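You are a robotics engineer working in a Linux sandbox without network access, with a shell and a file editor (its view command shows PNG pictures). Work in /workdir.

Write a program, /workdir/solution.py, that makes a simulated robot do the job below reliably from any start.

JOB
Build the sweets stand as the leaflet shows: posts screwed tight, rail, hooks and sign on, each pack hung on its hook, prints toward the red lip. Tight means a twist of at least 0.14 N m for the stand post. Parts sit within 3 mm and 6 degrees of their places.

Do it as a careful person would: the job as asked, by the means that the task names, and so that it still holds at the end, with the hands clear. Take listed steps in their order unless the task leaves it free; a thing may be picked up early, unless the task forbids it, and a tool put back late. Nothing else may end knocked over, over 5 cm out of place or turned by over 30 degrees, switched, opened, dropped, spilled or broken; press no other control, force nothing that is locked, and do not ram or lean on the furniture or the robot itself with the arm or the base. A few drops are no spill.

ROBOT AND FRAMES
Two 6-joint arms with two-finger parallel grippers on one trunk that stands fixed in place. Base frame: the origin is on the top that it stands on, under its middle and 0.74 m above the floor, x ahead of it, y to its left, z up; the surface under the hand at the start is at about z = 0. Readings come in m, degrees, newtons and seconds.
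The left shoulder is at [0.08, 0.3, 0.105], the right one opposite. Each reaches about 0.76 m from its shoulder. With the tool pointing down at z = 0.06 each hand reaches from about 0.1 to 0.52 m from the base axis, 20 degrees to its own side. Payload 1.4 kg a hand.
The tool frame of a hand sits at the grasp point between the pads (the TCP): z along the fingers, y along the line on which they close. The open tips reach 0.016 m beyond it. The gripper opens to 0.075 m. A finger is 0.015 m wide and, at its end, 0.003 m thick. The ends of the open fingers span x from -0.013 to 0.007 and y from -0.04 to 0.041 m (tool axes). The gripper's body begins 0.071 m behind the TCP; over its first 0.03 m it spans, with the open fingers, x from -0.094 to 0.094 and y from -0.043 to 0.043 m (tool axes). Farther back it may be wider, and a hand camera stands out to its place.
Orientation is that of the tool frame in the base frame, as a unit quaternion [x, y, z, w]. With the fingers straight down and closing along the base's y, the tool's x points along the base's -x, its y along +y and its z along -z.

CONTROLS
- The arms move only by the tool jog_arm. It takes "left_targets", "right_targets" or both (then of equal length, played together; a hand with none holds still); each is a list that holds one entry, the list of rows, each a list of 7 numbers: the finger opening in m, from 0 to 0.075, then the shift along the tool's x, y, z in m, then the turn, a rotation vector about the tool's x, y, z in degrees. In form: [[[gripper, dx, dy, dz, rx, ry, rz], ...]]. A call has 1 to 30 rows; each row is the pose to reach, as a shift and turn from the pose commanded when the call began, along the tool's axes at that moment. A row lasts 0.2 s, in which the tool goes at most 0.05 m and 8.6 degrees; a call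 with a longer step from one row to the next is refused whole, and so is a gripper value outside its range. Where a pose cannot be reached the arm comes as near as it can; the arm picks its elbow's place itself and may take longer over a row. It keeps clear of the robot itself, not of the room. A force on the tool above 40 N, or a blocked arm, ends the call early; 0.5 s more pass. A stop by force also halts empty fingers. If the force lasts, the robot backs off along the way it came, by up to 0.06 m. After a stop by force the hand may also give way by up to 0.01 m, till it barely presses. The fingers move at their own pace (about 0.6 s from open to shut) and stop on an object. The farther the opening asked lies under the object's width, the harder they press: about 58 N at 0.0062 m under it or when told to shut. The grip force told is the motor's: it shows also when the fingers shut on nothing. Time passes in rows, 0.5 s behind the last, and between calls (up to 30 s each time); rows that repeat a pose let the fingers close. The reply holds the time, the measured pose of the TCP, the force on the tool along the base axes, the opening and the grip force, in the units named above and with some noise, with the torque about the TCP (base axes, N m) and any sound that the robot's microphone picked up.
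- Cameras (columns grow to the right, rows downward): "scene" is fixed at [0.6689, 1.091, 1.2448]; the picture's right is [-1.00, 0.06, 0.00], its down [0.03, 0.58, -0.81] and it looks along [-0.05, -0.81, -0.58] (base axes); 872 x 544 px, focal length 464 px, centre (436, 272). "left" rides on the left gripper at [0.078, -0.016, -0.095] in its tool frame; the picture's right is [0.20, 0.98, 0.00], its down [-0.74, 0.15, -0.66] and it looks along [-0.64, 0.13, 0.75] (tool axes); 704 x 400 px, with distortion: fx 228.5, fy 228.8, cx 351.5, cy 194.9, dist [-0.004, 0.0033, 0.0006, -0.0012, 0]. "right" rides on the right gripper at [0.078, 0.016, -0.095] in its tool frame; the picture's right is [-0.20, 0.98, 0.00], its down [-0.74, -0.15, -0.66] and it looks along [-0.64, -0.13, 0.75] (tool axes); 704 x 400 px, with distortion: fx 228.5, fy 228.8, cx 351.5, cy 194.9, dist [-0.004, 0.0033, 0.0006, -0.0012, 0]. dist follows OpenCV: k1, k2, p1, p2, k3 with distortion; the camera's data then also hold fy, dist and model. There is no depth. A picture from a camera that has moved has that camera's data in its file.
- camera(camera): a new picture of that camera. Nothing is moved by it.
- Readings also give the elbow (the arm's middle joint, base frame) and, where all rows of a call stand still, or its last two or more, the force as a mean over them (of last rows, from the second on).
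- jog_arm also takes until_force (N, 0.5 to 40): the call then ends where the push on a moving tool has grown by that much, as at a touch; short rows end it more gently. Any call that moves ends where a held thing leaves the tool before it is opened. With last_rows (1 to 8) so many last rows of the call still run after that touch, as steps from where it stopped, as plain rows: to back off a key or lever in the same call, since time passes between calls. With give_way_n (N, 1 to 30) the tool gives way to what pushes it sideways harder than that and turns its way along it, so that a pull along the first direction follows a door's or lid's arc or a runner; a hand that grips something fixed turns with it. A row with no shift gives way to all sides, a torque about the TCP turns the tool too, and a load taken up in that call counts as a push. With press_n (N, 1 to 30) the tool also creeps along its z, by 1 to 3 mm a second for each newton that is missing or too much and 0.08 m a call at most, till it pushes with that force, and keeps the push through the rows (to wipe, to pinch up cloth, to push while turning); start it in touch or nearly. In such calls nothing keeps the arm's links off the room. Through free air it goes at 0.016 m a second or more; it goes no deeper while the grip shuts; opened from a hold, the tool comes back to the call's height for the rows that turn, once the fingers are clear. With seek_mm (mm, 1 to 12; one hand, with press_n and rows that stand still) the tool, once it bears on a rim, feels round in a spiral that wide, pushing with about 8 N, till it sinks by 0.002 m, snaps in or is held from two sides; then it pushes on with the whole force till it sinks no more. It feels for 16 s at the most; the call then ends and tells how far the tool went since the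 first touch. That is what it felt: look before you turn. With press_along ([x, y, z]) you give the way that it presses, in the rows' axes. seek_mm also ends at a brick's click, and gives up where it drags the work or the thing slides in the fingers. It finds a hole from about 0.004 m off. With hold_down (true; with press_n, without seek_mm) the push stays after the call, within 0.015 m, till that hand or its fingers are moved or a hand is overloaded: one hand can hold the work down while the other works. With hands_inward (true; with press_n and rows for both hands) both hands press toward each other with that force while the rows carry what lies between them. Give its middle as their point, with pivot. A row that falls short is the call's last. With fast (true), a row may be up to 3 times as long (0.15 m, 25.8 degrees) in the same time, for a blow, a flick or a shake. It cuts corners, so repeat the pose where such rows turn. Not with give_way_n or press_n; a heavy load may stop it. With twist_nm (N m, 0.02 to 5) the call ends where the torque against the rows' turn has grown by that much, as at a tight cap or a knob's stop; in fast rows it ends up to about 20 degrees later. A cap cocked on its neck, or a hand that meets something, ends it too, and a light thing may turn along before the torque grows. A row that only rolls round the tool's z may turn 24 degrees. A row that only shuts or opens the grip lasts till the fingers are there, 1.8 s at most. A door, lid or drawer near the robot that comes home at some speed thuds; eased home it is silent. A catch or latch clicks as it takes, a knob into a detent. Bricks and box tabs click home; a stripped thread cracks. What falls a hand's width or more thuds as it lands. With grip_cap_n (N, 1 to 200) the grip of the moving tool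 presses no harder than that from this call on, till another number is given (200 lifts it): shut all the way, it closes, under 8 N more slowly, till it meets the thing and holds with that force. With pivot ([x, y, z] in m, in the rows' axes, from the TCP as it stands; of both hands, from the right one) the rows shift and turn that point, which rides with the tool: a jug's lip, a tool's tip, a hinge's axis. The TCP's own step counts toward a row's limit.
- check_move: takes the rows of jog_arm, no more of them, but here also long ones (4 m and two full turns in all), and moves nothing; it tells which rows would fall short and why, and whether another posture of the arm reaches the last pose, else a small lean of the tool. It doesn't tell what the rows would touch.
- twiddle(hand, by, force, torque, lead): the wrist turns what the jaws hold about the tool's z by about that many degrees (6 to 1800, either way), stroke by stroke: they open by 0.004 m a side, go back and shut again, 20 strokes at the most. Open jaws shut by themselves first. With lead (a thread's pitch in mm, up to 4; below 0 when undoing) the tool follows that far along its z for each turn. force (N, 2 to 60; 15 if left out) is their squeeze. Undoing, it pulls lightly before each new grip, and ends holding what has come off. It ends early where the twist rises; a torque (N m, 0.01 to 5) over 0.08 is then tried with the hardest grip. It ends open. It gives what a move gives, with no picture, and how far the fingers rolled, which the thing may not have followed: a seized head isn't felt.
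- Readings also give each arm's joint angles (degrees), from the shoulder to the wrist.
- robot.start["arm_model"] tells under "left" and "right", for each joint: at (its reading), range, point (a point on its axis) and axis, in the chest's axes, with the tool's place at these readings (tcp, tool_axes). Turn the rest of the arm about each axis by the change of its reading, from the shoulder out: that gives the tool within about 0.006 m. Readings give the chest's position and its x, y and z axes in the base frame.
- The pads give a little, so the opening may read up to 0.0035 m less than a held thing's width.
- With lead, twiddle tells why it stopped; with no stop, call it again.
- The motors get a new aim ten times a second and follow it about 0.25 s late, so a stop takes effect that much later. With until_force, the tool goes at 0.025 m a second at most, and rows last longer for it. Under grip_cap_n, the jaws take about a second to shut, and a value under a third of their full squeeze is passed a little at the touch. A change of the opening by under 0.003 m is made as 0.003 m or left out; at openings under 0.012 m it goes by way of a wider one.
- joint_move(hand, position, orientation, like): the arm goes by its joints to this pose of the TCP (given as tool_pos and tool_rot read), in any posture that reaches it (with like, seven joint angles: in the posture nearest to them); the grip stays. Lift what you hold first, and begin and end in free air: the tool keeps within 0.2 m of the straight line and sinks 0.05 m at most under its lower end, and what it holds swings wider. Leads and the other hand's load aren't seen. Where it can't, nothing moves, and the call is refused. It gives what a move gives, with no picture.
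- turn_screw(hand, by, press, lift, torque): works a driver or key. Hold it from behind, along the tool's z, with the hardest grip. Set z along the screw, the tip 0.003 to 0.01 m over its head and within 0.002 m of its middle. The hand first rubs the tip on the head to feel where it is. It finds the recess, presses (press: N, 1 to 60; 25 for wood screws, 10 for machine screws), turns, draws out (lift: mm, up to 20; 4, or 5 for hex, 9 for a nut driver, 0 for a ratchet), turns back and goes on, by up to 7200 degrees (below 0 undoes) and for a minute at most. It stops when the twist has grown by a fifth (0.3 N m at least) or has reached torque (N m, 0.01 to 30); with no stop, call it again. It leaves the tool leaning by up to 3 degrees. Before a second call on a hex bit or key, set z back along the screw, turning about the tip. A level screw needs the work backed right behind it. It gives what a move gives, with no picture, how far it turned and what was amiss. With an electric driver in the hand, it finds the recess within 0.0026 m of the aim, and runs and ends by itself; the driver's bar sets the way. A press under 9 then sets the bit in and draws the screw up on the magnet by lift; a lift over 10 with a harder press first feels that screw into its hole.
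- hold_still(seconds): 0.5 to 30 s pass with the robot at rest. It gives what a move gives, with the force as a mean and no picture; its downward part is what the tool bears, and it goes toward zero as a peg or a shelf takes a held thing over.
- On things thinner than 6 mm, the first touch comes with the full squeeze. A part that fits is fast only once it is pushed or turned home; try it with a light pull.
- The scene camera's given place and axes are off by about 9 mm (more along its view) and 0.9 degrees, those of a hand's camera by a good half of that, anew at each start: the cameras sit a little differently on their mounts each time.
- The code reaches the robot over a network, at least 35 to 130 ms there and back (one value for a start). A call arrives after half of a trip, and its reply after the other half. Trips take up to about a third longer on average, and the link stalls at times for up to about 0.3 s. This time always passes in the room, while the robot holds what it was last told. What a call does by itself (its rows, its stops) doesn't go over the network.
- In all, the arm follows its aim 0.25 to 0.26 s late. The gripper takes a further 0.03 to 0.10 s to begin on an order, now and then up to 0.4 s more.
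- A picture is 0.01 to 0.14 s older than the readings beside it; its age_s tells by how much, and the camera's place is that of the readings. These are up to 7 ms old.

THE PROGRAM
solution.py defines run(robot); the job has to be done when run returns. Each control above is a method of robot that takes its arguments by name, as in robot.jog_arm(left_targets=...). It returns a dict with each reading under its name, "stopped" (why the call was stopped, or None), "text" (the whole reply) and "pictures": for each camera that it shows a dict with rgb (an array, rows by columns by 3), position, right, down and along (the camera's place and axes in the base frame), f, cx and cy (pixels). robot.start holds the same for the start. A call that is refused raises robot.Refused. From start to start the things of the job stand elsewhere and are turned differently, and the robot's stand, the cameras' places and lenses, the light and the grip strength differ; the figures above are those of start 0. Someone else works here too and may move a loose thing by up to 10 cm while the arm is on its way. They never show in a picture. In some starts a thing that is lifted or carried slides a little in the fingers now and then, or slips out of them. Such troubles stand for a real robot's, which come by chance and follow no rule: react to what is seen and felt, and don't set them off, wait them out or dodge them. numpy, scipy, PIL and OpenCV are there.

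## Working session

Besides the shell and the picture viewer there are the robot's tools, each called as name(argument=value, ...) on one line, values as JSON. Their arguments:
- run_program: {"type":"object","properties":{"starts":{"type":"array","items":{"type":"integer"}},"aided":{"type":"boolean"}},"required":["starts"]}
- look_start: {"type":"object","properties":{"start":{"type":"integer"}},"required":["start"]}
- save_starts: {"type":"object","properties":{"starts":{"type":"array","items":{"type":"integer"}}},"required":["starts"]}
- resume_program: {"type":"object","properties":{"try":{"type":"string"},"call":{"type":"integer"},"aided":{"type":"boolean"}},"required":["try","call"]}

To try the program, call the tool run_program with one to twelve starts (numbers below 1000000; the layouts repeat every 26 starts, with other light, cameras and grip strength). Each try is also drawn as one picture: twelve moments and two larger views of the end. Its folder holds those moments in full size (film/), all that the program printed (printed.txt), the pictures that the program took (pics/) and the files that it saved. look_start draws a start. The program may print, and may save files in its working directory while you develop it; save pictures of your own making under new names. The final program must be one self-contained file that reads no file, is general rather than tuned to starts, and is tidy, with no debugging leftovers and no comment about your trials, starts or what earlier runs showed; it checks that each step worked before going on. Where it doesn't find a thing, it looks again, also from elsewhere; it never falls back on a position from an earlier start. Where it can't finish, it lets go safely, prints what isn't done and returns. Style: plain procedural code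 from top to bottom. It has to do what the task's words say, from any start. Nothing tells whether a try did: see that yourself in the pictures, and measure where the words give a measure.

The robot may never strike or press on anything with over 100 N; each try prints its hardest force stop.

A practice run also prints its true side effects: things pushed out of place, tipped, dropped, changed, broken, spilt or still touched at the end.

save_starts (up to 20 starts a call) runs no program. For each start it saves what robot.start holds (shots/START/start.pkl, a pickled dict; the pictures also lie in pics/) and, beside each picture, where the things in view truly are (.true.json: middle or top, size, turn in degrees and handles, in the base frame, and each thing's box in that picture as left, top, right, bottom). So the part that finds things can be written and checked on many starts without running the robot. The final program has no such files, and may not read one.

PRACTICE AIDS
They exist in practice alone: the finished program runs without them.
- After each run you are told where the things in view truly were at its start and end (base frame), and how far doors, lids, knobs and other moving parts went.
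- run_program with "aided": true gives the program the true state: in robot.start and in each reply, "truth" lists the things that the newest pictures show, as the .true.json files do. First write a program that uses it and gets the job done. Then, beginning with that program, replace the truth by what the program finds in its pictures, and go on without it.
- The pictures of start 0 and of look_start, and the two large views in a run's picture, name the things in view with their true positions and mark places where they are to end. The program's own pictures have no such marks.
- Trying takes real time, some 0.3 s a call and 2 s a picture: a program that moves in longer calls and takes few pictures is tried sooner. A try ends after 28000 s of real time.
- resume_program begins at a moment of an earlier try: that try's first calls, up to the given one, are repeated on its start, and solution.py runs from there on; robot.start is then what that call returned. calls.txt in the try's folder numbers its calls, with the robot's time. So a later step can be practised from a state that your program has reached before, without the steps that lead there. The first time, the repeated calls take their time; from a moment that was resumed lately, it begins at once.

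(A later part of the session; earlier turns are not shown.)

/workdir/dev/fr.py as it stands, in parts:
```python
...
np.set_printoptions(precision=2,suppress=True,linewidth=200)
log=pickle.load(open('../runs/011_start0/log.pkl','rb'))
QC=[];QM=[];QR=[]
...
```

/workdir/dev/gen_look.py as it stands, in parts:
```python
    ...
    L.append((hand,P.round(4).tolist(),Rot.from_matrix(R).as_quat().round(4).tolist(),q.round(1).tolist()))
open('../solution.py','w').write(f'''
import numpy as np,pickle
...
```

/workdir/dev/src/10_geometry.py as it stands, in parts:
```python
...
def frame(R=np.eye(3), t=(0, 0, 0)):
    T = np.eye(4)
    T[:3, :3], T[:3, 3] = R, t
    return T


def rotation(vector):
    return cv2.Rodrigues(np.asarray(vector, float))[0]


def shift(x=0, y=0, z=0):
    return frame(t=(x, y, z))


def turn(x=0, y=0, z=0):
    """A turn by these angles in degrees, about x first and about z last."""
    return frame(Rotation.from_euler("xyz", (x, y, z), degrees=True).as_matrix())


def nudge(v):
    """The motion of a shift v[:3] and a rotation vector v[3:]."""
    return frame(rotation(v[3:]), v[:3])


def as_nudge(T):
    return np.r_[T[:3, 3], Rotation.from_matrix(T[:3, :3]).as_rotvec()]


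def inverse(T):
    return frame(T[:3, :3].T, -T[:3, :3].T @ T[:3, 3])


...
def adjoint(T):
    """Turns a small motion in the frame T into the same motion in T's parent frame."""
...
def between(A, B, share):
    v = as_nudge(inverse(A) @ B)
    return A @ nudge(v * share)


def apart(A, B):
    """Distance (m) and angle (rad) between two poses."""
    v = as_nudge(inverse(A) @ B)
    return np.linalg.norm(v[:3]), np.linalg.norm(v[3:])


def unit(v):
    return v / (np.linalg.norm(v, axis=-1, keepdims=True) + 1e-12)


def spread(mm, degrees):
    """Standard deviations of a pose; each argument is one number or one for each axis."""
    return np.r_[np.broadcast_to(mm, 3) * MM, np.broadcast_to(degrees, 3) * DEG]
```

```bash
cd /workdir/dev; cat > src/00_head.py <<'E'
"""Builds the sweets stand: posts, rail, hooks, sign, packs."""
from types import SimpleNamespace

import cv2
import numpy as np
from scipy.spatial.transform import Rotation
import pickle  # DEV

MM = 0.001
DEG = np.pi / 180
HANDS = ("left", "right")


class Trouble(Exception):
    """A step did not work out."""
E
cat > src/30_belief.py <<'E'
# ---------------------------------------------------------------- belief
# One Kalman filter holds the pose of every part and all that is off in the arms and cameras.
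# Each unknown has six numbers. A pose is kept relative to its parent: the room, a hand or a part.

ARM_UNKNOWNS = [hand + what for hand in HANDS for what in (" base", " zero", " slack", "", " camera")]
SLOT = {name: slice(6 * i, 6 * i + 6) for i, name in enumerate(ARM_UNKNOWNS + list(KIND))}
SLACK = np.full(6, 0.07 * DEG)
DRIFT = spread(0.5, 0.1)
cov = np.zeros((6 * len(SLOT),) * 2)
value, parent, arms = {}, {}, {}


def assume(name, guess, sigma, on=None):
    """Starts an unknown afresh."""
    value[name], parent[name] = guess, on
    cov[SLOT[name], :] = cov[:, SLOT[name]] = 0
    loosen(name, sigma)


def loosen(name, sigma):
    cov[SLOT[name], SLOT[name]] += np.diag(np.square(sigma))


def fade(name, keep, sigma):
    """Lets an error that changes as the arm moves fall back to its usual spread."""
    keep = np.broadcast_to(keep, 6)
    old = value[name]
    value[name] = old * keep if old.ndim == 1 else nudge(as_nudge(old) * keep)
    cov[SLOT[name], :] *= keep[:, None]
    cov[:, SLOT[name]] *= keep
    loosen(name, sigma * np.sqrt(1 - keep ** 2))


def correct(step):
    for name, old in value.items():
        value[name] = old + step[SLOT[name]] if old.ndim == 1 else old @ nudge(step[SLOT[name]])


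def chain(hand, q):
    """The tool's pose at these joint angles, and what each joint does to it in the tool's axes."""
    arm = arms[hand]
    T, screws = arm.chest, np.zeros((6, 6))
    for j, (axis, point) in enumerate(zip(arm.axes, arm.points)):
        screws[:, j] = adjoint(T) @ arm.screws[j]
        R = rotation(axis * (q[j] - arm.at[j]))
        T = T @ frame(R, point - R @ point)
    T = T @ arm.tool
    return T, adjoint(inverse(T)) @ screws


def true_chain(hand, q):
    """Like chain, but where the hand truly is when its joints read q."""
    T, screws = chain(hand, q + value[hand + " zero"] + value[hand + " slack"])
    return value[hand + " base"] @ T @ value[hand], screws


def linearise(name):
    """The pose in the room, and how it changes (in its own axes) with each unknown."""
    J = np.zeros((6, len(cov)))
    if name is None:
        return np.eye(4), J
    if name in HANDS:
        T, screws = true_chain(name, arms[name].q)
        J[:, SLOT[name + " base"]] = adjoint(inverse(T) @ value[name + " base"])
        J[:, SLOT[name + " zero"]] = J[:, SLOT[name + " slack"]] = screws
    else:
        T, J = linearise(parent[name])
        T, J = T @ value[name], adjoint(inverse(value[name])) @ J
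    J[:, SLOT[name]] += np.eye(6)
    return T, J


def pose(name):
    return linearise(name)[0]


def relative(name, to):
    """The pose of one frame seen from another, and its change with each unknown."""
    (A, JA), (B, JB) = linearise(to), linearise(name)
    T = inverse(A) @ B
    return T, JB - adjoint(inverse(T)) @ JA


def hand_over(name, to):
    """From now on the part rides with another parent."""
    value[name], J = relative(name, to)
    parent[name] = to
    cov[SLOT[name], :] = J @ cov
    cov[:, SLOT[name]] = cov @ J.T


def insist(name, to, target, sigma):
    """Takes in the knowledge that a part lies at target, seen from another frame."""
    T, J = relative(name, to)
    gain = cov @ J.T @ np.linalg.inv(J @ cov @ J.T + np.diag(np.square(sigma)))
    correct(gain @ as_nudge(inverse(T) @ target))
    cov[:] = cov - gain @ J @ cov
    cov[:] = (cov + cov.T) / 2
E
cat > src/40_arms.py <<'E'
# ---------------------------------------------------------------- arms

JOINTS = [0, 1, 3, 4, 5, 6]
FRICTION = np.array([0.3, 0.65, 0.5, 0.3, 0.3, 0.3]) * DEG
WEIGHT = np.array([1, 1, 1, 0.15, 0.15, 0.15])
OPEN = 0.075


def read_pose(reply, hand):
    return frame(Rotation.from_quat(reply[hand + "_tool_rot"]).as_matrix(), reply[hand + "_tool_pos"])


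def set_up_arms(start):
    for hand in HANDS:
        model = start["arm_model"][hand]
        axes, points = unit(np.array(model["axis"])[JOINTS]), np.array(model["point"])[JOINTS]
        limits = np.array(model["range"])[JOINTS] * DEG
        arms[hand] = SimpleNamespace(
            chest=frame(np.array(start["chest axes"]).T, start["chest position"]),
            tool=frame(Rotation.from_matrix(np.array(model["tool_axes"]).T).as_matrix(), model["tcp"]),
            axes=axes, points=points, screws=np.c_[np.cross(points, axes), axes],
            at=np.array(model["at"])[JOINTS] * DEG, low=limits[:, 0], high=limits[:, 1],
            q=np.array(model["at"])[JOINTS] * DEG, aim=read_pose(start, hand), aim_known=False,
            friction=FRICTION.copy(), bias=np.zeros(6), grip=OPEN, holds=None)
        picture = start["pictures"][hand]
        view = Rotation.from_matrix(np.c_[picture["right"], picture["down"], picture["along"]]).as_matrix()
        mount = inverse(read_pose(start, hand)) @ frame(view, picture["position"])
        assume(hand + " base", np.eye(4), spread(6, 0.7))
        assume(hand + " zero", np.zeros(6), np.full(6, 2.5 * DEG))
        assume(hand + " slack", np.zeros(6), SLACK)
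        assume(hand, np.eye(4), DRIFT)
        assume(hand + " camera", mount, spread((3, 3, 6), 0.4), on=hand)
    take_readings(start)


def solve(hand, goal, q, model=true_chain, margin=1.2 * DEG):
    """Joint readings near q that bring the tool to the goal, and by how much (m) they miss it."""
    arm = arms[hand]
    low, high = arm.low + margin, arm.high - margin
    for _ in range(40):
        T, screws = model(hand, q)
        error, J = as_nudge(inverse(T) @ goal) * WEIGHT, screws * WEIGHT[:, None]
        pull = J.T @ error
        J[:, ((q <= low) & (pull < 0)) | ((q >= high) & (pull > 0))] = 0
        step = np.linalg.solve(J.T @ J + 1e-5 * np.eye(6), J.T @ error)
        q = np.clip(q + step * min(1, 0.4 / (np.abs(step).max() + 1e-12)), low, high)
        if np.abs(step).max() < 1e-4:
            break
    return q, np.linalg.norm(error)


def take_readings(reply):
    for hand, arm in arms.items():
        q = solve(hand, read_pose(reply, hand), np.array(reply[hand + "_joint angles"])[JOINTS] * DEG, chain, -0.1)[0]
        moved = np.maximum(np.abs(q - arm.q) - 0.1 * DEG, 0)
        fade(hand + " slack", np.exp(-moved / DEG), SLACK)
        fade(hand, np.exp(-np.linalg.norm(moved) / (60 * DEG)), DRIFT)
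        arm.q, arm.width = q, reply[hand + "_width"]
        arm.force = np.array(reply[hand + "_force"])
    return reply


def lose_aim(hand):
    """After a call that moves by itself, the command lies somewhere within the joints' friction."""
    arm = arms[hand]
    lead = solve(hand, arm.aim, arm.q, chain, -0.1)[0] - arm.q - arm.bias
    arm.aim = chain(hand, arm.q + arm.bias + 0.5 * np.clip(lead, -arm.friction, arm.friction))[0]
    arm.aim_known = False


def regain_aim(robot, hand):
    """In free air, a move by joints to where the hand is makes its command known again."""
    arm = arms[hand]
    if arm.aim_known:
        return
    here = chain(hand, arm.q)[0]
    like = np.insert(arm.q / DEG, 2, 0).tolist()
    try:
        take_readings(robot.joint_move(hand=hand, position=here[:3, 3].tolist(), like=like,
                                       orientation=Rotation.from_matrix(here[:3, :3]).as_quat().tolist()))
        arm.aim, arm.aim_known = here, True
        arm.bias[:] = 0
    except robot.Refused:
        pass


def send(robot, hand, aims, **options):
    """Commands the tool through these poses, one a row."""
    arm = arms[hand]
    for first in range(0, len(aims), 30):
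        batch = aims[first:first + 30]
        steps = [as_nudge(inverse(arm.aim) @ aim) for aim in batch]
        rows = [[float(arm.grip), *step[:3].tolist(), *(step[3:] / DEG).tolist()] for step in steps]
        reply = take_readings(robot.jog_arm(**{hand + "_targets": [rows]}, **options))
        arm.aim = batch[-1]
        if reply["stopped"] or "press_n" in options:
            lose_aim(hand)
        if reply["stopped"]:
            break
    return reply


def drive(robot, hand, path, pace=0.03, free=True, **options):
    """Moves through joint readings. Each joint's command leads by what its friction holds back."""
    arm = arms[hand]
    aims, last, start, held, way = [arm.aim], arm.q, arm.q, arm.q, np.zeros(6)
    for goal in path:
        distance, angle = apart(chain(hand, last)[0], chain(hand, goal)[0])
        count = int(max(distance / pace, angle / (7 * DEG), np.abs(goal - last).max() / (7 * DEG))) + 1
        for q in np.linspace(last, goal, count + 1)[1:]:
            moving = np.abs(q - held) > 0.04 * DEG
            way, held = np.where(moving, np.sign(q - held), way), np.where(moving, q, held)
            command = np.clip(q + arm.bias + way * arm.friction, arm.low, arm.high)
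            aim, before = chain(hand, command)[0], aims[-1]
            distance, angle = apart(before, aim)
            parts = int(max(distance / 0.048, angle / (8.4 * DEG))) + 1
            aims += [between(before, aim, (i + 1) / parts) for i in range(parts)]
        last = goal
    reply = send(robot, hand, aims[1:] + aims[-1:], **options)
    if free and not reply["stopped"]:
        short = (command - arm.q - arm.bias - way * arm.friction) * np.abs(way)
        short = np.where(np.abs(arm.q - start) > 0.04 * DEG, short, np.where(short * way > 0, 1.5 * short, 0))
        arm.bias += 0.4 * short
        arm.friction = np.clip(arm.friction + 0.3 * short * way, FRICTION / 3, FRICTION * 2.5)
    return reply
E
cat > src/20_parts.py <<'E'
KIND={}
E
cat > build.py <<'E'
#!/usr/bin/env python
"""build.py [extra.py] : dev build (extra replaces the run file); build.py final : strip DEV lines"""
import sys,glob,re,os
os.chdir(os.path.dirname(os.path.abspath(__file__)))
arg=sys.argv[1:] 
files=sorted(glob.glob('src/*.py'))
final=arg==['final']
src='\n\n\n'.join(open(f).read().strip('\n') for f in files)+'\n'
if final:
    src=re.sub(r'\n*# DEV\{.*?# DEV\}','',src,flags=re.S)
    src=''.join(l for l in src.splitlines(True) if '# DEV' not in l)
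else:
    open('sol.py','w').write(src)
    for a in arg: src+='\n\n'+open(a).read()
open('../solution.py','w').write(src)
compile(src,'solution.py','exec')
print(len(src.splitlines()),'lines')
E
chmod +x build.py
cat > e_settle.py <<'E'
np.set_printoptions(precision=2,suppress=True,linewidth=200)
DOWN=frame(np.diag([-1.,1,-1]))
def att(x,y,z,yaw,pitch): return shift(x,y,z)@turn(z=yaw)@turn(y=-pitch)@DOWN
def run(robot):
    set_up_arms(robot.start)
    h='left';arm=arms[h]
    drive(robot,h,[np.array([1,5,84,73,90,1])*DEG]);regain_aim(robot,h)
    print('sync',(arm.q/DEG))
    rng=np.random.default_rng(0);log=[]
    for G in (att(.21,.1,.16,-90,15),att(.2,-.1,.18,-90,25)):
        drive(robot,h,[solve(h,G,arm.q)[0]])
        for mode in (0,1):
          E=[]
          for k in range(8):
            g=G@nudge(rng.uniform(-1,1,6)*spread(6,1));e=[]
            for it in range(4):
                q=solve(h,g,arm.q)[0];q0=arm.q
                if mode==0 or it==0: drive(robot,h,[q])
                else:
                    aims=[]
                    for i,a in enumerate(np.linspace(1.5,.5,10)): aims+=[chain(h,q+arm.bias+(-1)**i*a*arm.friction*np.array([1,1,-1,1,1,1]))[0]]*2
                    send(robot,h,aims+[chain(h,q+arm.bias)[0]])
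                    arm.bias+=.7*(q-arm.q)
                log.append((mode,it,q0,q,solve(h,arm.aim,arm.q,chain,-.1)[0],arm.q))
                d,a=apart(pose(h),g);e+=[d/MM,a/DEG]
            E.append(e)
          print('mode',mode,'mean',np.mean(E,0),'max',np.max(E,0),'fr',arm.friction/DEG,'bias',arm.bias/DEG)
    pickle.dump(log,open('log.pkl','wb'))
E
./build.py e_settle.py
```

```text
342 lines
```

run_program(starts=[0,3], aided=true)

```text
start 0: the program ran to its end; ended at 320 s after 132 calls; force stops 0; side effects: none; picture: runs/012_start0/film.png
truly, at the start (base frame, m): hook rail middle [0.325, -0.034, 0.016], turned 89.0 degrees; header sign middle [0.4, -0.034, 0.037], turned 91.0 degrees; display hook middle [0.362, 0.211, 0.028], turned 90.0 degrees; haw flakes pack middle [0.27, -0.279, 0.056], turned 94.0 degrees; display hook middle [0.362, 0.266, 0.028], turned 90.0 degrees; mint drops pack middle [0.355, -0.369, 0.056], turned 87.0 degrees; display hook middle [0.277, 0.211, 0.028], turned 90.0 degrees; ginger candy pack middle [0.27, -0.369, 0.056], turned 92.0 degrees; display hook middle [0.277, 0.266, 0.028], turned 90.0 degrees; plum candy pack middle [0.355, -0.279, 0.056], turned 85.0 degrees; stand post middle [0.17, -0.279, 0.072], turned 91.0 degrees; stand post middle [0.17, 0.211, 0.072], turned 90.0 degrees; hook block middle [0.293, 0.238, 0.017], turned 90.0 degrees; spice box middle [0.355, 0.517, 0.035], turned 87.0 degrees; sesame paste jar middle [0.235, 0.52, 0.033], turned 94.0 degrees; sweets stand board middle [0.285, -0.034, 0.004], turned 90.0 degrees
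truly, at the end (base frame, m): hook rail middle [0.325, -0.034, 0.016], turned 89.0 degrees; header sign middle [0.4, -0.034, 0.037], turned 91.0 degrees; display hook middle [0.362, 0.211, 0.028], turned 90.0 degrees; haw flakes pack middle [0.27, -0.279, 0.056], turned 94.0 degrees; display hook middle [0.362, 0.266, 0.028], turned 90.0 degrees; mint drops pack middle [0.355, -0.369, 0.056], turned 87.0 degrees; display hook middle [0.277, 0.211, 0.028], turned 90.0 degrees; ginger candy pack middle [0.27, -0.369, 0.056], turned 92.0 degrees; display hook middle [0.277, 0.266, 0.028], turned 90.0 degrees; plum candy pack middle [0.355, -0.279, 0.056], turned 85.0 degrees; stand post middle [0.17, -0.279, 0.072], turned 91.0 degrees; stand post middle [0.17, 0.211, 0.072], turned 90.0 degrees; stand foot middle [0.225, -0.034, 0.019], turned 90.0 degrees; sweets stand board middle [0.285, -0.034, 0.004], turned 90.0 degrees; hook block middle [0.293, 0.238, 0.017], turned 90.0 degrees; sweet box leaflet middle [-0.176, -0.254, 0.145], turned 90.0 degrees
sync [ 1.09  4.86 84.29 72.8  90.19  0.82]
mode 0 mean [1.46 0.3  1.32 0.28 1.02 0.29 0.86 0.24] max [1.91 0.44 2.18 0.43 2.3  0.36 1.87 0.38] fr [0.1  0.3  0.26 0.21 0.14 0.1 ] bias [ 0.1   0.01 -0.05  0.14  0.    0.06]
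mode 1 mean [1.61 0.34 0.91 0.23 0.71 0.17 0.66 0.17] max [2.83 0.56 1.25 0.44 1.38 0.29 1.31 0.34] fr [0.18 0.5  0.57 0.36 0.33 0.15] bias [ 0.19 -0.3   0.17 -0.    0.2   0.05]
mode 0 mean [1.66 0.37 1.03 0.23 1.33 0.27 1.83 0.26] max [2.61 0.56 1.56 0.36 3.5  0.56 3.97 0.7 ] fr [0.1  0.78 0.3  0.33 0.18 0.28] bias [-0.01 -0.2   0.24  0.    0.09  0.16]
mode 1 mean [1.43 0.29 1.39 0.28 1.31 0.21 1.34 0.29] max [3.51 0.49 2.65 0.42 1.96 0.38 2.73 0.59] fr [0.17 0.67 0.18 0.35 0.32 0.2 ] bias [ 0.04 -0.09  0.03  0.03  0.25  0.13]

start 3: the program ran to its end; ended at 317 s after 132 calls; force stops 0; side effects: none; picture: runs/012_start3/film.png
truly, at the start (base frame, m): hook rail middle [0.325, -0.034, 0.016], turned 89.0 degrees; header sign middle [0.4, -0.034, 0.037], turned 91.0 degrees; display hook middle [0.362, 0.211, 0.028], turned 90.0 degrees; haw flakes pack middle [0.27, -0.279, 0.056], turned 94.0 degrees; display hook middle [0.362, 0.266, 0.028], turned 90.0 degrees; mint drops pack middle [0.355, -0.369, 0.056], turned 87.0 degrees; display hook middle [0.277, 0.211, 0.028], turned 90.0 degrees; ginger candy pack middle [0.27, -0.369, 0.056], turned 92.0 degrees; display hook middle [0.277, 0.266, 0.028], turned 90.0 degrees; plum candy pack middle [0.355, -0.279, 0.056], turned 85.0 degrees; stand post middle [0.17, -0.279, 0.072], turned 90.0 degrees; stand post middle [0.17, 0.211, 0.072], turned 90.0 degrees; hook block middle [0.293, 0.238, 0.017], turned 90.0 degrees; spice box middle [0.355, 0.517, 0.035], turned 87.0 degrees; sesame paste jar middle [0.235, 0.52, 0.033], turned 94.0 degrees; sweets stand board middle [0.285, -0.034, 0.004], turned 90.0 degrees
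truly, at the end (base frame, m): hook rail middle [0.325, -0.034, 0.016], turned 89.0 degrees; header sign middle [0.4, -0.034, 0.037], turned 91.0 degrees; display hook middle [0.362, 0.211, 0.028], turned 90.0 degrees; haw flakes pack middle [0.27, -0.279, 0.056], turned 94.0 degrees; display hook middle [0.362, 0.266, 0.028], turned 90.0 degrees; mint drops pack middle [0.355, -0.369, 0.056], turned 87.0 degrees; display hook middle [0.277, 0.211, 0.028], turned 90.0 degrees; ginger candy pack middle [0.27, -0.369, 0.056], turned 92.0 degrees; display hook middle [0.277, 0.266, 0.028], turned 90.0 degrees; plum candy pack middle [0.355, -0.279, 0.056], turned 85.0 degrees; stand post middle [0.17, -0.279, 0.072], turned 90.0 degrees; stand post middle [0.17, 0.211, 0.072], turned 90.0 degrees; stand foot middle [0.225, -0.034, 0.019], turned 90.0 degrees; sweets stand board middle [0.285, -0.034, 0.004], turned 90.0 degrees; hook block middle [0.293, 0.238, 0.017], turned 90.0 degrees; sweet box leaflet middle [-0.176, -0.254, 0.145], turned 90.0 degrees
sync [ 1.32  4.82 84.16 73.08 90.24  0.94]
mode 0 mean [1.25 0.36 0.98 0.2  0.64 0.24 0.85 0.22] max [2.19 0.54 1.51 0.39 1.12 0.42 1.65 0.49] fr [0.19 0.31 0.3  0.18 0.27 0.33] bias [ 0.01 -0.06 -0.24  0.33  0.    0.  ]
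mode 1 mean [1.28 0.35 0.8  0.22 0.74 0.21 0.8  0.23] max [2.05 0.49 1.38 0.36 1.21 0.53 1.76 0.62] fr [0.18 0.24 0.29 0.13 0.25 0.3 ] bias [ 0.1  -0.02 -0.16 -0.09  0.11 -0.03]
mode 0 mean [1.97 0.39 1.25 0.28 1.56 0.33 0.99 0.21] max [2.99 0.54 2.02 0.41 2.68 0.5  2.23 0.45] fr [0.1  0.67 0.25 0.1  0.12 0.1 ] bias [ 0.03  0.05 -0.23  0.04 -0.05  0.12]
mode 1 mean [1.37 0.28 1.42 0.16 0.96 0.19 1.47 0.22] max [2.54 0.46 2.06 0.25 2.08 0.27 2.25 0.4 ] fr [0.19 0.69 0.43 0.21 0.24 0.29] bias [-0.06 -0.11 -0.13 -0.09 -0.08 -0.04]
```

```bash
cd /workdir/dev; cat > fr2.py <<'E'
import pickle,numpy as np,cv2
np.set_printoptions(precision=2,suppress=True,linewidth=200)
im=np.full((1000,1500,3),255,np.uint8)
for st,col in ((0,(255,0,0)),(3,(0,0,255))):
  log=pickle.load(open(f'../runs/012_start{st}/log.pkl','rb'))
  mode=np.array([l[0]*(l[1]>0) for l in log]);Q0,QT,QC,QM=[np.degrees(np.array([l[i] for l in log])) for i in (2,3,4,5)]
  for j in range(6):
    ox,oy=250+500*(j%3),250+500*(j//3)
    cv2.line(im,(ox-240,oy),(ox+240,oy),(0,0,0));cv2.line(im,(ox,oy-240),(ox,oy+240),(0,0,0))
    for k in range(len(log)):
        if mode[k]: continue
        x=np.clip(QC[k,j]-Q0[k,j],-1.2,1.2);y=np.clip(QM[k,j]-Q0[k,j],-1.2,1.2)
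        cv2.circle(im,(int(ox+x*200),int(oy-y*200)),3,col,-1 if k<64 else 1)
  if st==0:
    for k in range(64,88): print(k%4,'cmd',QC[k]-QT[k//4*4],'meas',QM[k]-QT[k//4*4])
cv2.imwrite('../v/a.png',im)
E
python fr2.py
```

```text
0 cmd [-0.03  0.32 -0.73  0.44 -0.16  0.15] meas [ 0.18 -0.27  0.24 -0.31 -0.11 -0.16]
1 cmd [-0.15  0.51 -0.89  0.66  0.29  0.37] meas [-0.05  0.17 -0.37  0.11  0.17  0.11]
2 cmd [ 0.16 -0.78  0.7   0.2  -0.1  -0.09] meas [ 0.01  0.05  0.58 -0.09 -0.16 -0.15]
3 cmd [ 0.02 -0.81 -0.69  0.59  0.19  0.31] meas [-0.02 -0.01 -0.58  0.57  0.   -0.  ]
0 cmd [-0.12 -0.8   0.36  0.1   0.19  0.01] meas [-0.01  0.19 -0.08  0.3  -0.    0.18]
1 cmd [ 0.02 -0.94  0.41 -0.11  0.09 -0.11] meas [-0.   -0.2   0.48 -0.12 -0.06 -0.03]
2 cmd [ 0.02  0.38 -0.32  0.28  0.2   0.1 ] meas [0.08 0.04 0.19 0.13 0.15 0.07]
3 cmd [-0.12 -0.22 -0.45 -0.04 -0.06 -0.09] meas [-0.07 -0.06 -0.21 -0.04  0.01  0.01]
0 cmd [ 0.16  0.36 -0.31  0.19  0.14  0.29] meas [-0.23 -0.43  0.53 -0.31 -0.25 -0.26]
1 cmd [ 0.32  0.65 -0.68  0.41  0.31  0.47] meas [ 0.02 -0.27  0.43 -0.3   0.08  0.08]
2 cmd [ 0.13  0.85 -0.98  0.72 -0.05 -0.08] meas [-0.07  0.3  -0.46  0.49 -0.21 -0.31]
3 cmd [ 0.31 -0.76  0.03  0.01  0.29  0.45] meas [ 0.03  0.12 -0.44  0.29  0.05  0.17]
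0 cmd [ 0.12 -0.85  0.49 -0.19  0.17  0.13] meas [ 0.02 -0.2   0.37 -0.14  0.11  0.1 ]
1 cmd [ 0.12  0.65 -0.63  0.36  0.07  0.06] meas [ 0.03  0.15 -0.54  0.43  0.08 -0.05]
2 cmd [ 0.12 -0.72  0.28 -0.14 -0.02  0.33] meas [-0.02 -0.1   0.37 -0.22  0.09 -0.02]
3 cmd [ 0.12  0.56 -0.3   0.15 -0.11  0.22] meas [-0.05 -0.05  0.46 -0.42 -0.3  -0.05]
0 cmd [-0.05  0.59 -0.62 -0.01  0.08  0.1 ] meas [ 0.01  0.07  0.08 -0.1   0.34  0.27]
1 cmd [ 0.11 -0.65 -0.68  0.45 -0.15 -0.1 ] meas [ 0.11  0.22 -0.27  0.26  0.15  0.24]
2 cmd [-0.06 -0.8   0.01  0.04 -0.26 -0.35] meas [-0.03  0.12 -0.11  0.05  0.02  0.05]
3 cmd [ 0.13 -0.89  0.09 -0.   -0.02 -0.38] meas [ 0.06 -0.18  0.14 -0.26  0.07 -0.01]
0 cmd [ 0.29 -0.76 -0.02  0.34  0.23 -0.38] meas [ 0.05 -0.18 -0.02 -0.34  0.03 -0.07]
1 cmd [-0.04  0.54 -0.25  0.57 -0.03  0.29] meas [-0.05 -0.13 -0.    0.23  0.02  0.12]
2 cmd [ 0.26  0.63 -0.25  0.15 -0.03 -0.34] meas [ 0.04  0.13  0.01  0.07 -0.06 -0.11]
3 cmd [-0.01 -0.63 -0.25  0.1   0.22  0.21] meas [-0.19  0.16 -0.19  0.04 -0.01 -0.09]
```

View /workdir/v/a.png

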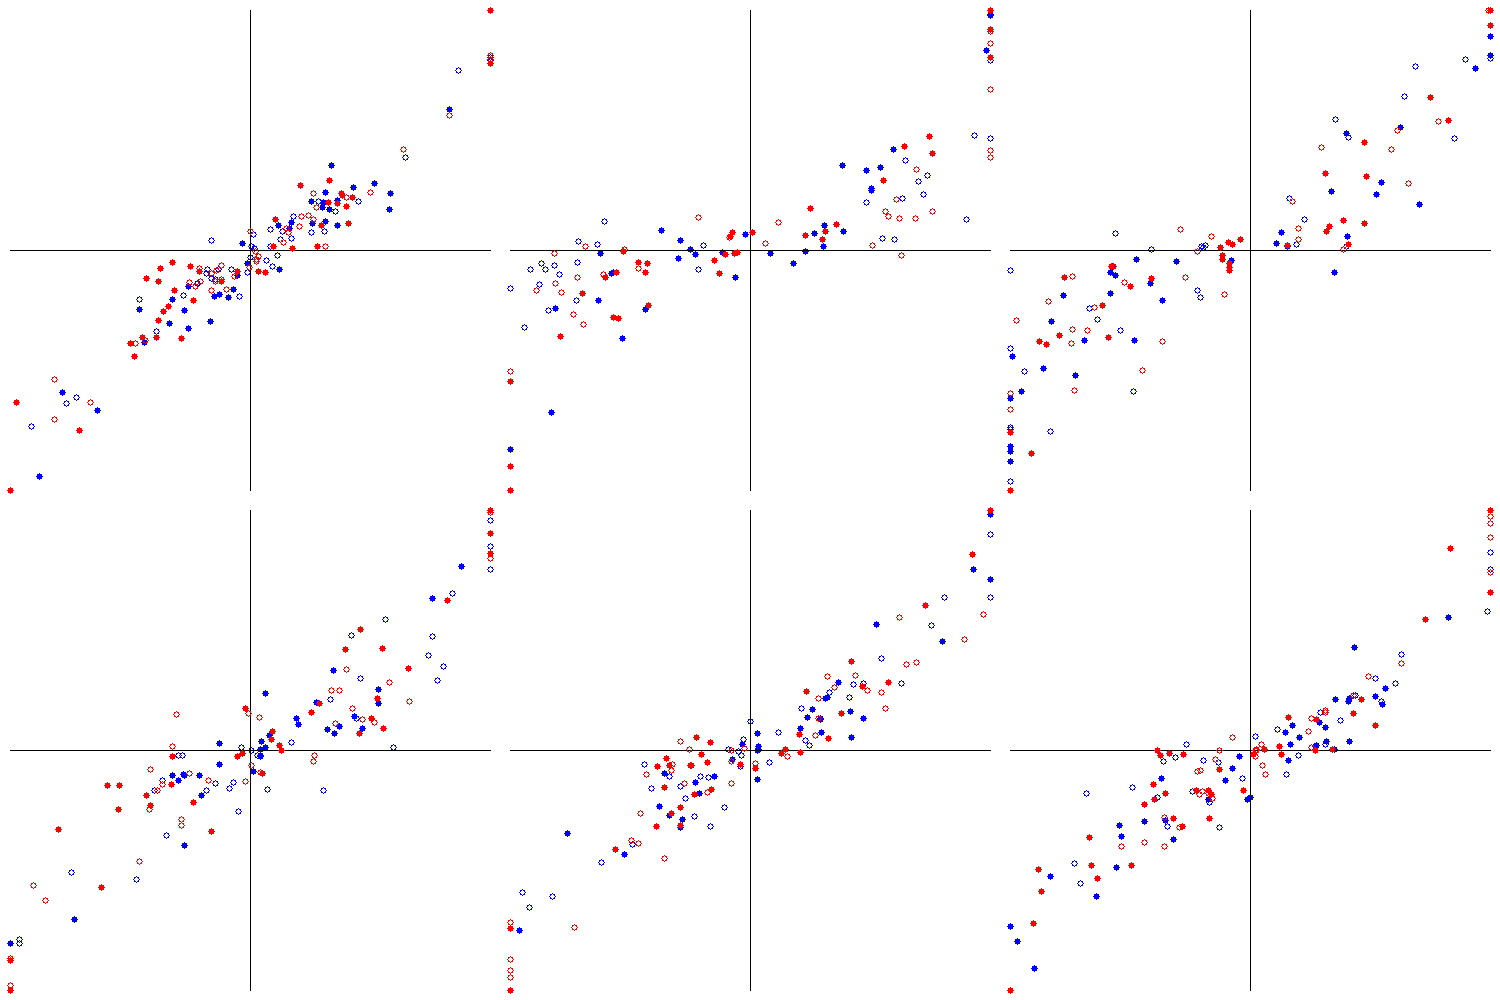

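```bash
cd /workdir/dev; cat > e_fr.py <<'E'
np.set_printoptions(precision=3,suppress=True,linewidth=200)
DOWN=frame(np.diag([-1.,1,-1]))
def att(x,y,z,yaw,pitch): return shift(x,y,z)@turn(z=yaw)@turn(y=-pitch)@DOWN
def run(robot):
    set_up_arms(robot.start)
    h='left';arm=arms[h]
    drive(robot,h,[np.array([1,5,84,73,90,1])*DEG]);regain_aim(robot,h)
    drive(robot,h,[solve(h,att(.2,-.05,.18,-90,25),arm.q)[0]])
    A=[];B=[];C=[];P=[]
    for k in range(12):
        r=take_readings(robot.hold_still(seconds=.5));A.append(arm.q/DEG);B.append(np.array(r[h+'_joint angles'])[JOINTS]);P.append(np.r_[r[h+'_tool_pos'],r[h+'_tool_rot']])
        if k<6: p=robot.camera(camera=h)['pictures'][h];C.append(np.r_[p['position'],p['along']])
    print(np.std(A,0),np.std(B,0),np.std(P,0)*1000,np.std(C,0)*1000,np.mean(A,0)-np.mean(B,0))
    q0=arm.q.copy();log=[]
    seq=np.r_[np.arange(0,1.5,.15),np.arange(1.5,-1.5,-.15),np.arange(-1.5,.9,.15),np.arange(.9,-.6,-.15),np.arange(-.6,1.5,.15)]
    for a in seq:
        qc=q0+a*FRICTION*np.array([2,1.5,-1.5,2,2,2])
        r=send(robot,h,[chain(h,qc)[0]]*2);log.append((qc-q0,arm.q-q0,np.array(r[h+'_joint angles'])[JOINTS]*DEG-q0,arm.force))
    pickle.dump(log,open('log.pkl','wb'))
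E
./build.py e_fr.py
```

```text
333 lines
```

run_program(starts=[0], aided=true)

```text
start 0: the program ran to its end; ended at 91 s after 92 calls; force stops 0; side effects: none; picture: runs/013_start0/film.png
truly, at the start (base frame, m): hook rail middle [0.325, -0.034, 0.016], turned 89.0 degrees; header sign middle [0.4, -0.034, 0.037], turned 91.0 degrees; display hook middle [0.362, 0.211, 0.028], turned 90.0 degrees; haw flakes pack middle [0.27, -0.279, 0.056], turned 94.0 degrees; display hook middle [0.362, 0.266, 0.028], turned 90.0 degrees; mint drops pack middle [0.355, -0.369, 0.056], turned 87.0 degrees; display hook middle [0.277, 0.211, 0.028], turned 90.0 degrees; ginger candy pack middle [0.27, -0.369, 0.056], turned 92.0 degrees; display hook middle [0.277, 0.266, 0.028], turned 90.0 degrees; plum candy pack middle [0.355, -0.279, 0.056], turned 85.0 degrees; stand post middle [0.17, -0.279, 0.072], turned 91.0 degrees; stand post middle [0.17, 0.211, 0.072], turned 90.0 degrees; hook block middle [0.293, 0.238, 0.017], turned 90.0 degrees; spice box middle [0.355, 0.517, 0.035], turned 87.0 degrees; sesame paste jar middle [0.235, 0.52, 0.033], turned 94.0 degrees; sweets stand board middle [0.285, -0.034, 0.004], turned 90.0 degrees
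truly, at the end (base frame, m): hook rail middle [0.325, -0.034, 0.016], turned 89.0 degrees; header sign middle [0.4, -0.034, 0.037], turned 91.0 degrees; display hook middle [0.362, 0.211, 0.028], turned 90.0 degrees; haw flakes pack middle [0.27, -0.279, 0.056], turned 94.0 degrees; display hook middle [0.362, 0.266, 0.028], turned 90.0 degrees; mint drops pack middle [0.355, -0.369, 0.056], turned 87.0 degrees; display hook middle [0.277, 0.211, 0.028], turned 90.0 degrees; ginger candy pack middle [0.27, -0.369, 0.056], turned 92.0 degrees; display hook middle [0.277, 0.266, 0.028], turned 90.0 degrees; plum candy pack middle [0.355, -0.279, 0.056], turned 85.0 degrees; stand post middle [0.17, -0.279, 0.072], turned 91.0 degrees; stand post middle [0.17, 0.211, 0.072], turned 90.0 degrees; stand foot middle [0.225, -0.034, 0.019], turned 90.0 degrees; sweets stand board middle [0.285, -0.034, 0.004], turned 90.0 degrees; hook block middle [0.293, 0.238, 0.017], turned 90.0 degrees; sweet box leaflet middle [-0.176, -0.254, 0.145], turned 90.0 degrees
[0.022 0.018 0.028 0.026 0.053 0.01 ] [0. 0. 0. 0. 0. 0.] [0.    0.    0.    0.    0.    0.433 0.   ] [0. 0. 0. 0. 0. 0.] [ 0.013  0.094 -0.086  0.046  0.025  0.021]
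```

```bash
cd /workdir/dev; cat > fr3.py <<'E'
import pickle,numpy as np,cv2
im=np.full((1000,1500,3),255,np.uint8)
log=pickle.load(open(f'../runs/013_start0/log.pkl','rb'))
QC,QM,QR=[np.degrees(np.array([l[i] for l in log])) for i in range(3)]
for j in range(6):
    ox,oy=250+500*(j%3),250+500*(j//3)
    cv2.line(im,(ox-240,oy),(ox+240,oy),(0,0,0));cv2.line(im,(ox,oy-240),(ox,oy+240),(0,0,0))
    s=230/np.abs(QC[:,j]).max()
    for Q,col in ((QM,(255,0,0)),(QR,(0,0,255))):
        cv2.polylines(im,[np.c_[ox+QC[:,j]*s,oy-Q[:,j]*s].astype(np.int32)],False,col,1,cv2.LINE_AA)
    cv2.putText(im,'%.2f'%np.abs(QC[:,j]).max(),(ox+190,oy+20),0,.5,(0,0,0))
cv2.imwrite('../v/a.png',im)
E
python fr3.py
```

```text
(no output)
```

View /workdir/v/a.png

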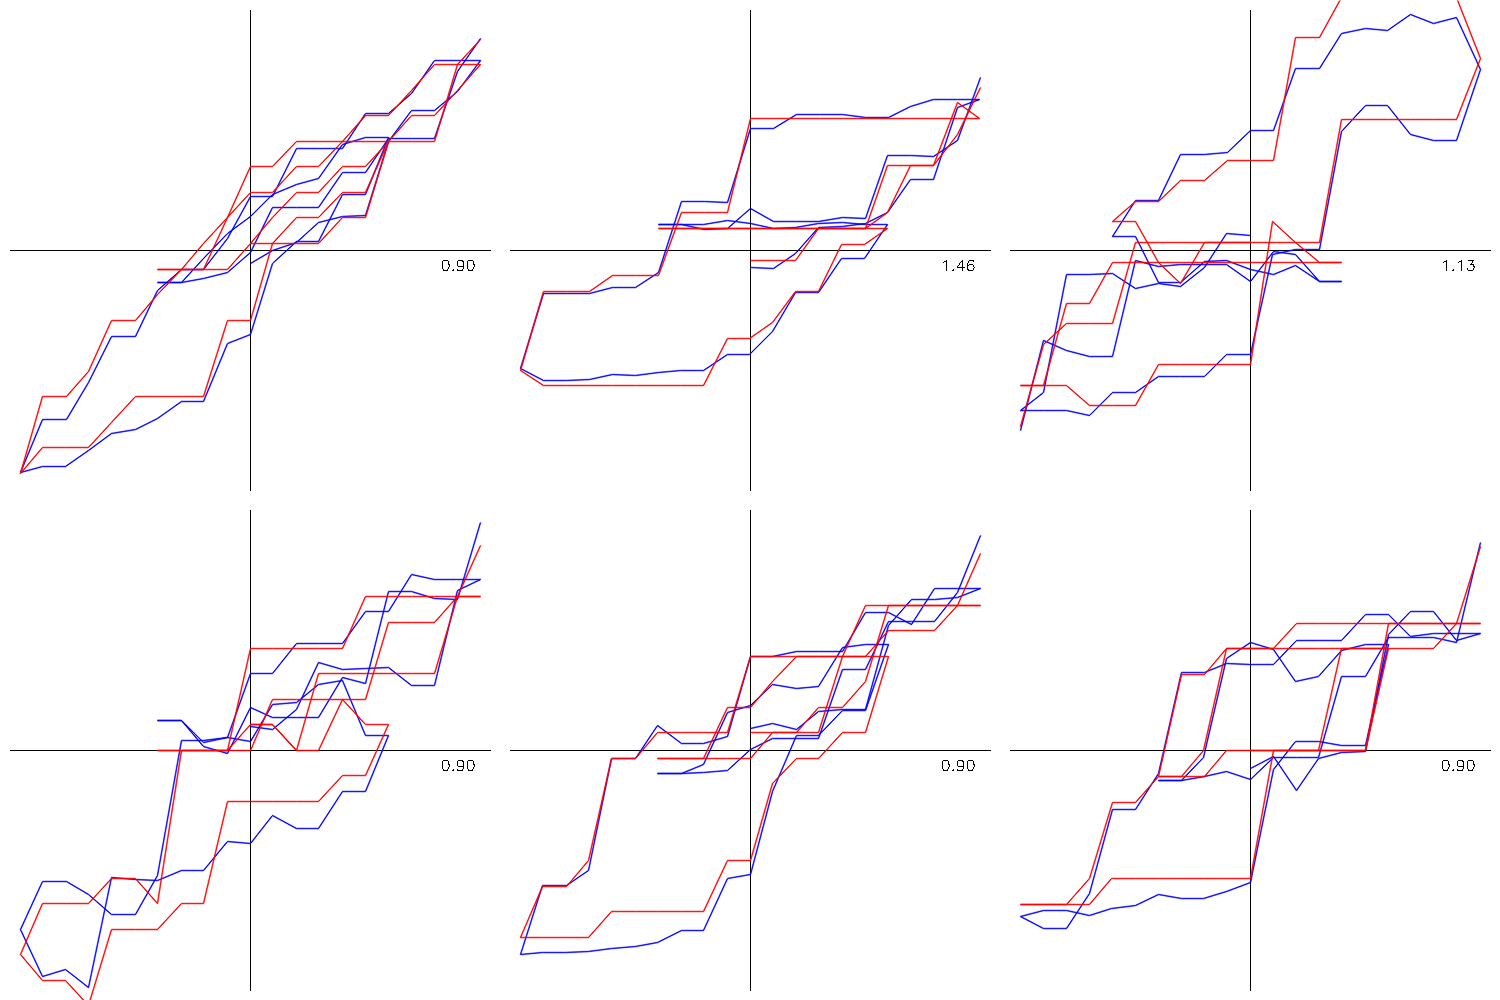

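```bash
cd /workdir/dev; cat > fr4.py <<'E'
from sol import *
import glob
np.set_printoptions(precision=2,suppress=True,linewidth=200)
st=pickle.load(open('../shots/0/start.pkl','rb'));set_up_arms(st);h='left'
log=pickle.load(open('../runs/011_start0/log.pkl','rb'))
E=[];Tq=[];QM=[]
for P,R,r in log:
    q=solve(h,read_pose(r,h),np.array(r[h+'_joint angles'])[JOINTS]*DEG,chain,-.1)[0];qc=solve(h,frame(R,P),q,chain,-.1)[0]
    T,S=chain(h,q);w=np.r_[T[:3,:3].T@r[h+'_force'],T[:3,:3].T@r[h+'_wrist_torque']]
    E.append((qc-q)/DEG);Tq.append(-S.T@w);QM.append(q/DEG)
E,Tq,QM=map(np.array,(E,Tq,QM))
im=np.full((1000,1500,3),255,np.uint8)
for j in range(6):
    ox,oy=250+500*(j%3),250+500*(j//3)
    cv2.line(im,(ox-240,oy),(ox+240,oy),(0,0,0));cv2.line(im,(ox,oy-240),(ox,oy+240),(0,0,0))
    s=230/np.abs(Tq[:,j]).max()
    for k in range(len(E)): cv2.circle(im,(int(ox+E[k,j]*200),int(oy-Tq[k,j]*s)),3,(255,0,0) if k<75 else (0,0,255),-1)
    cv2.putText(im,'%.2f'%np.abs(Tq[:,j]).max(),(ox+10,oy-220),0,.5,(0,0,0))
    print(j,np.polyfit(E[:,j],Tq[:,j],1),np.corrcoef(E[:,j],Tq[:,j])[0,1])
cv2.imwrite('../v/a.png',im)
print(log[5][2]['text'])
E
python fr4.py
```

```text
0 [0.36 0.02] 0.3897549575448609
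1 [-0.35 -0.11] -0.4458104660205633
2 [1.36 0.1 ] 0.6563464501098902
3 [-0.75  0.1 ] -0.3383567806797328
4 [-0.03  0.  ] -0.08602671893959801
5 [0.08 0.  ] 0.3556552192499249
time: 20.4
left_tool_pos: [0.2063, 0.099, 0.0998]
left_tool_rot: [0.703, 0.711, -0.01, -0.005]
left_force: [-0.4, 1.4, -1.6]
left_wrist_torque: [-0.03, 0.02, 0.0]
left_width: 0.0258
left_finger_force: 0.0
left_joint angles: [58.4, 3.5, 0.0, 106.7, 70.1, 88.8, -31.0]
left_elbow: [0.0791, 0.2691, 0.369]
right_tool_pos: [0.3312, -0.3491, 0.1862]
right_tool_rot: [-0.175, 0.976, 0.025, 0.125]
right_force: [1.0, 0.8, -1.2]
right_wrist_torque: [0.03, -0.03, 0.03]
right_width: 0.0751
right_finger_force: 0.0
right_joint angles: [-10.4, -1.0, 0.0, 90.7, 77.7, 82.3, -29.9]
right_elbow: [0.075, -0.3029, 0.369]
left joints allow a turn about the tool's z of: [90.0, -160.0]
chest position: [-0.0002, -0.0001, 0.1049]
chest axes: [[1.0, 0.0, 0.0], [0.0, 1.0, 0.0], [0.0, 0.0, 1.0]]
```

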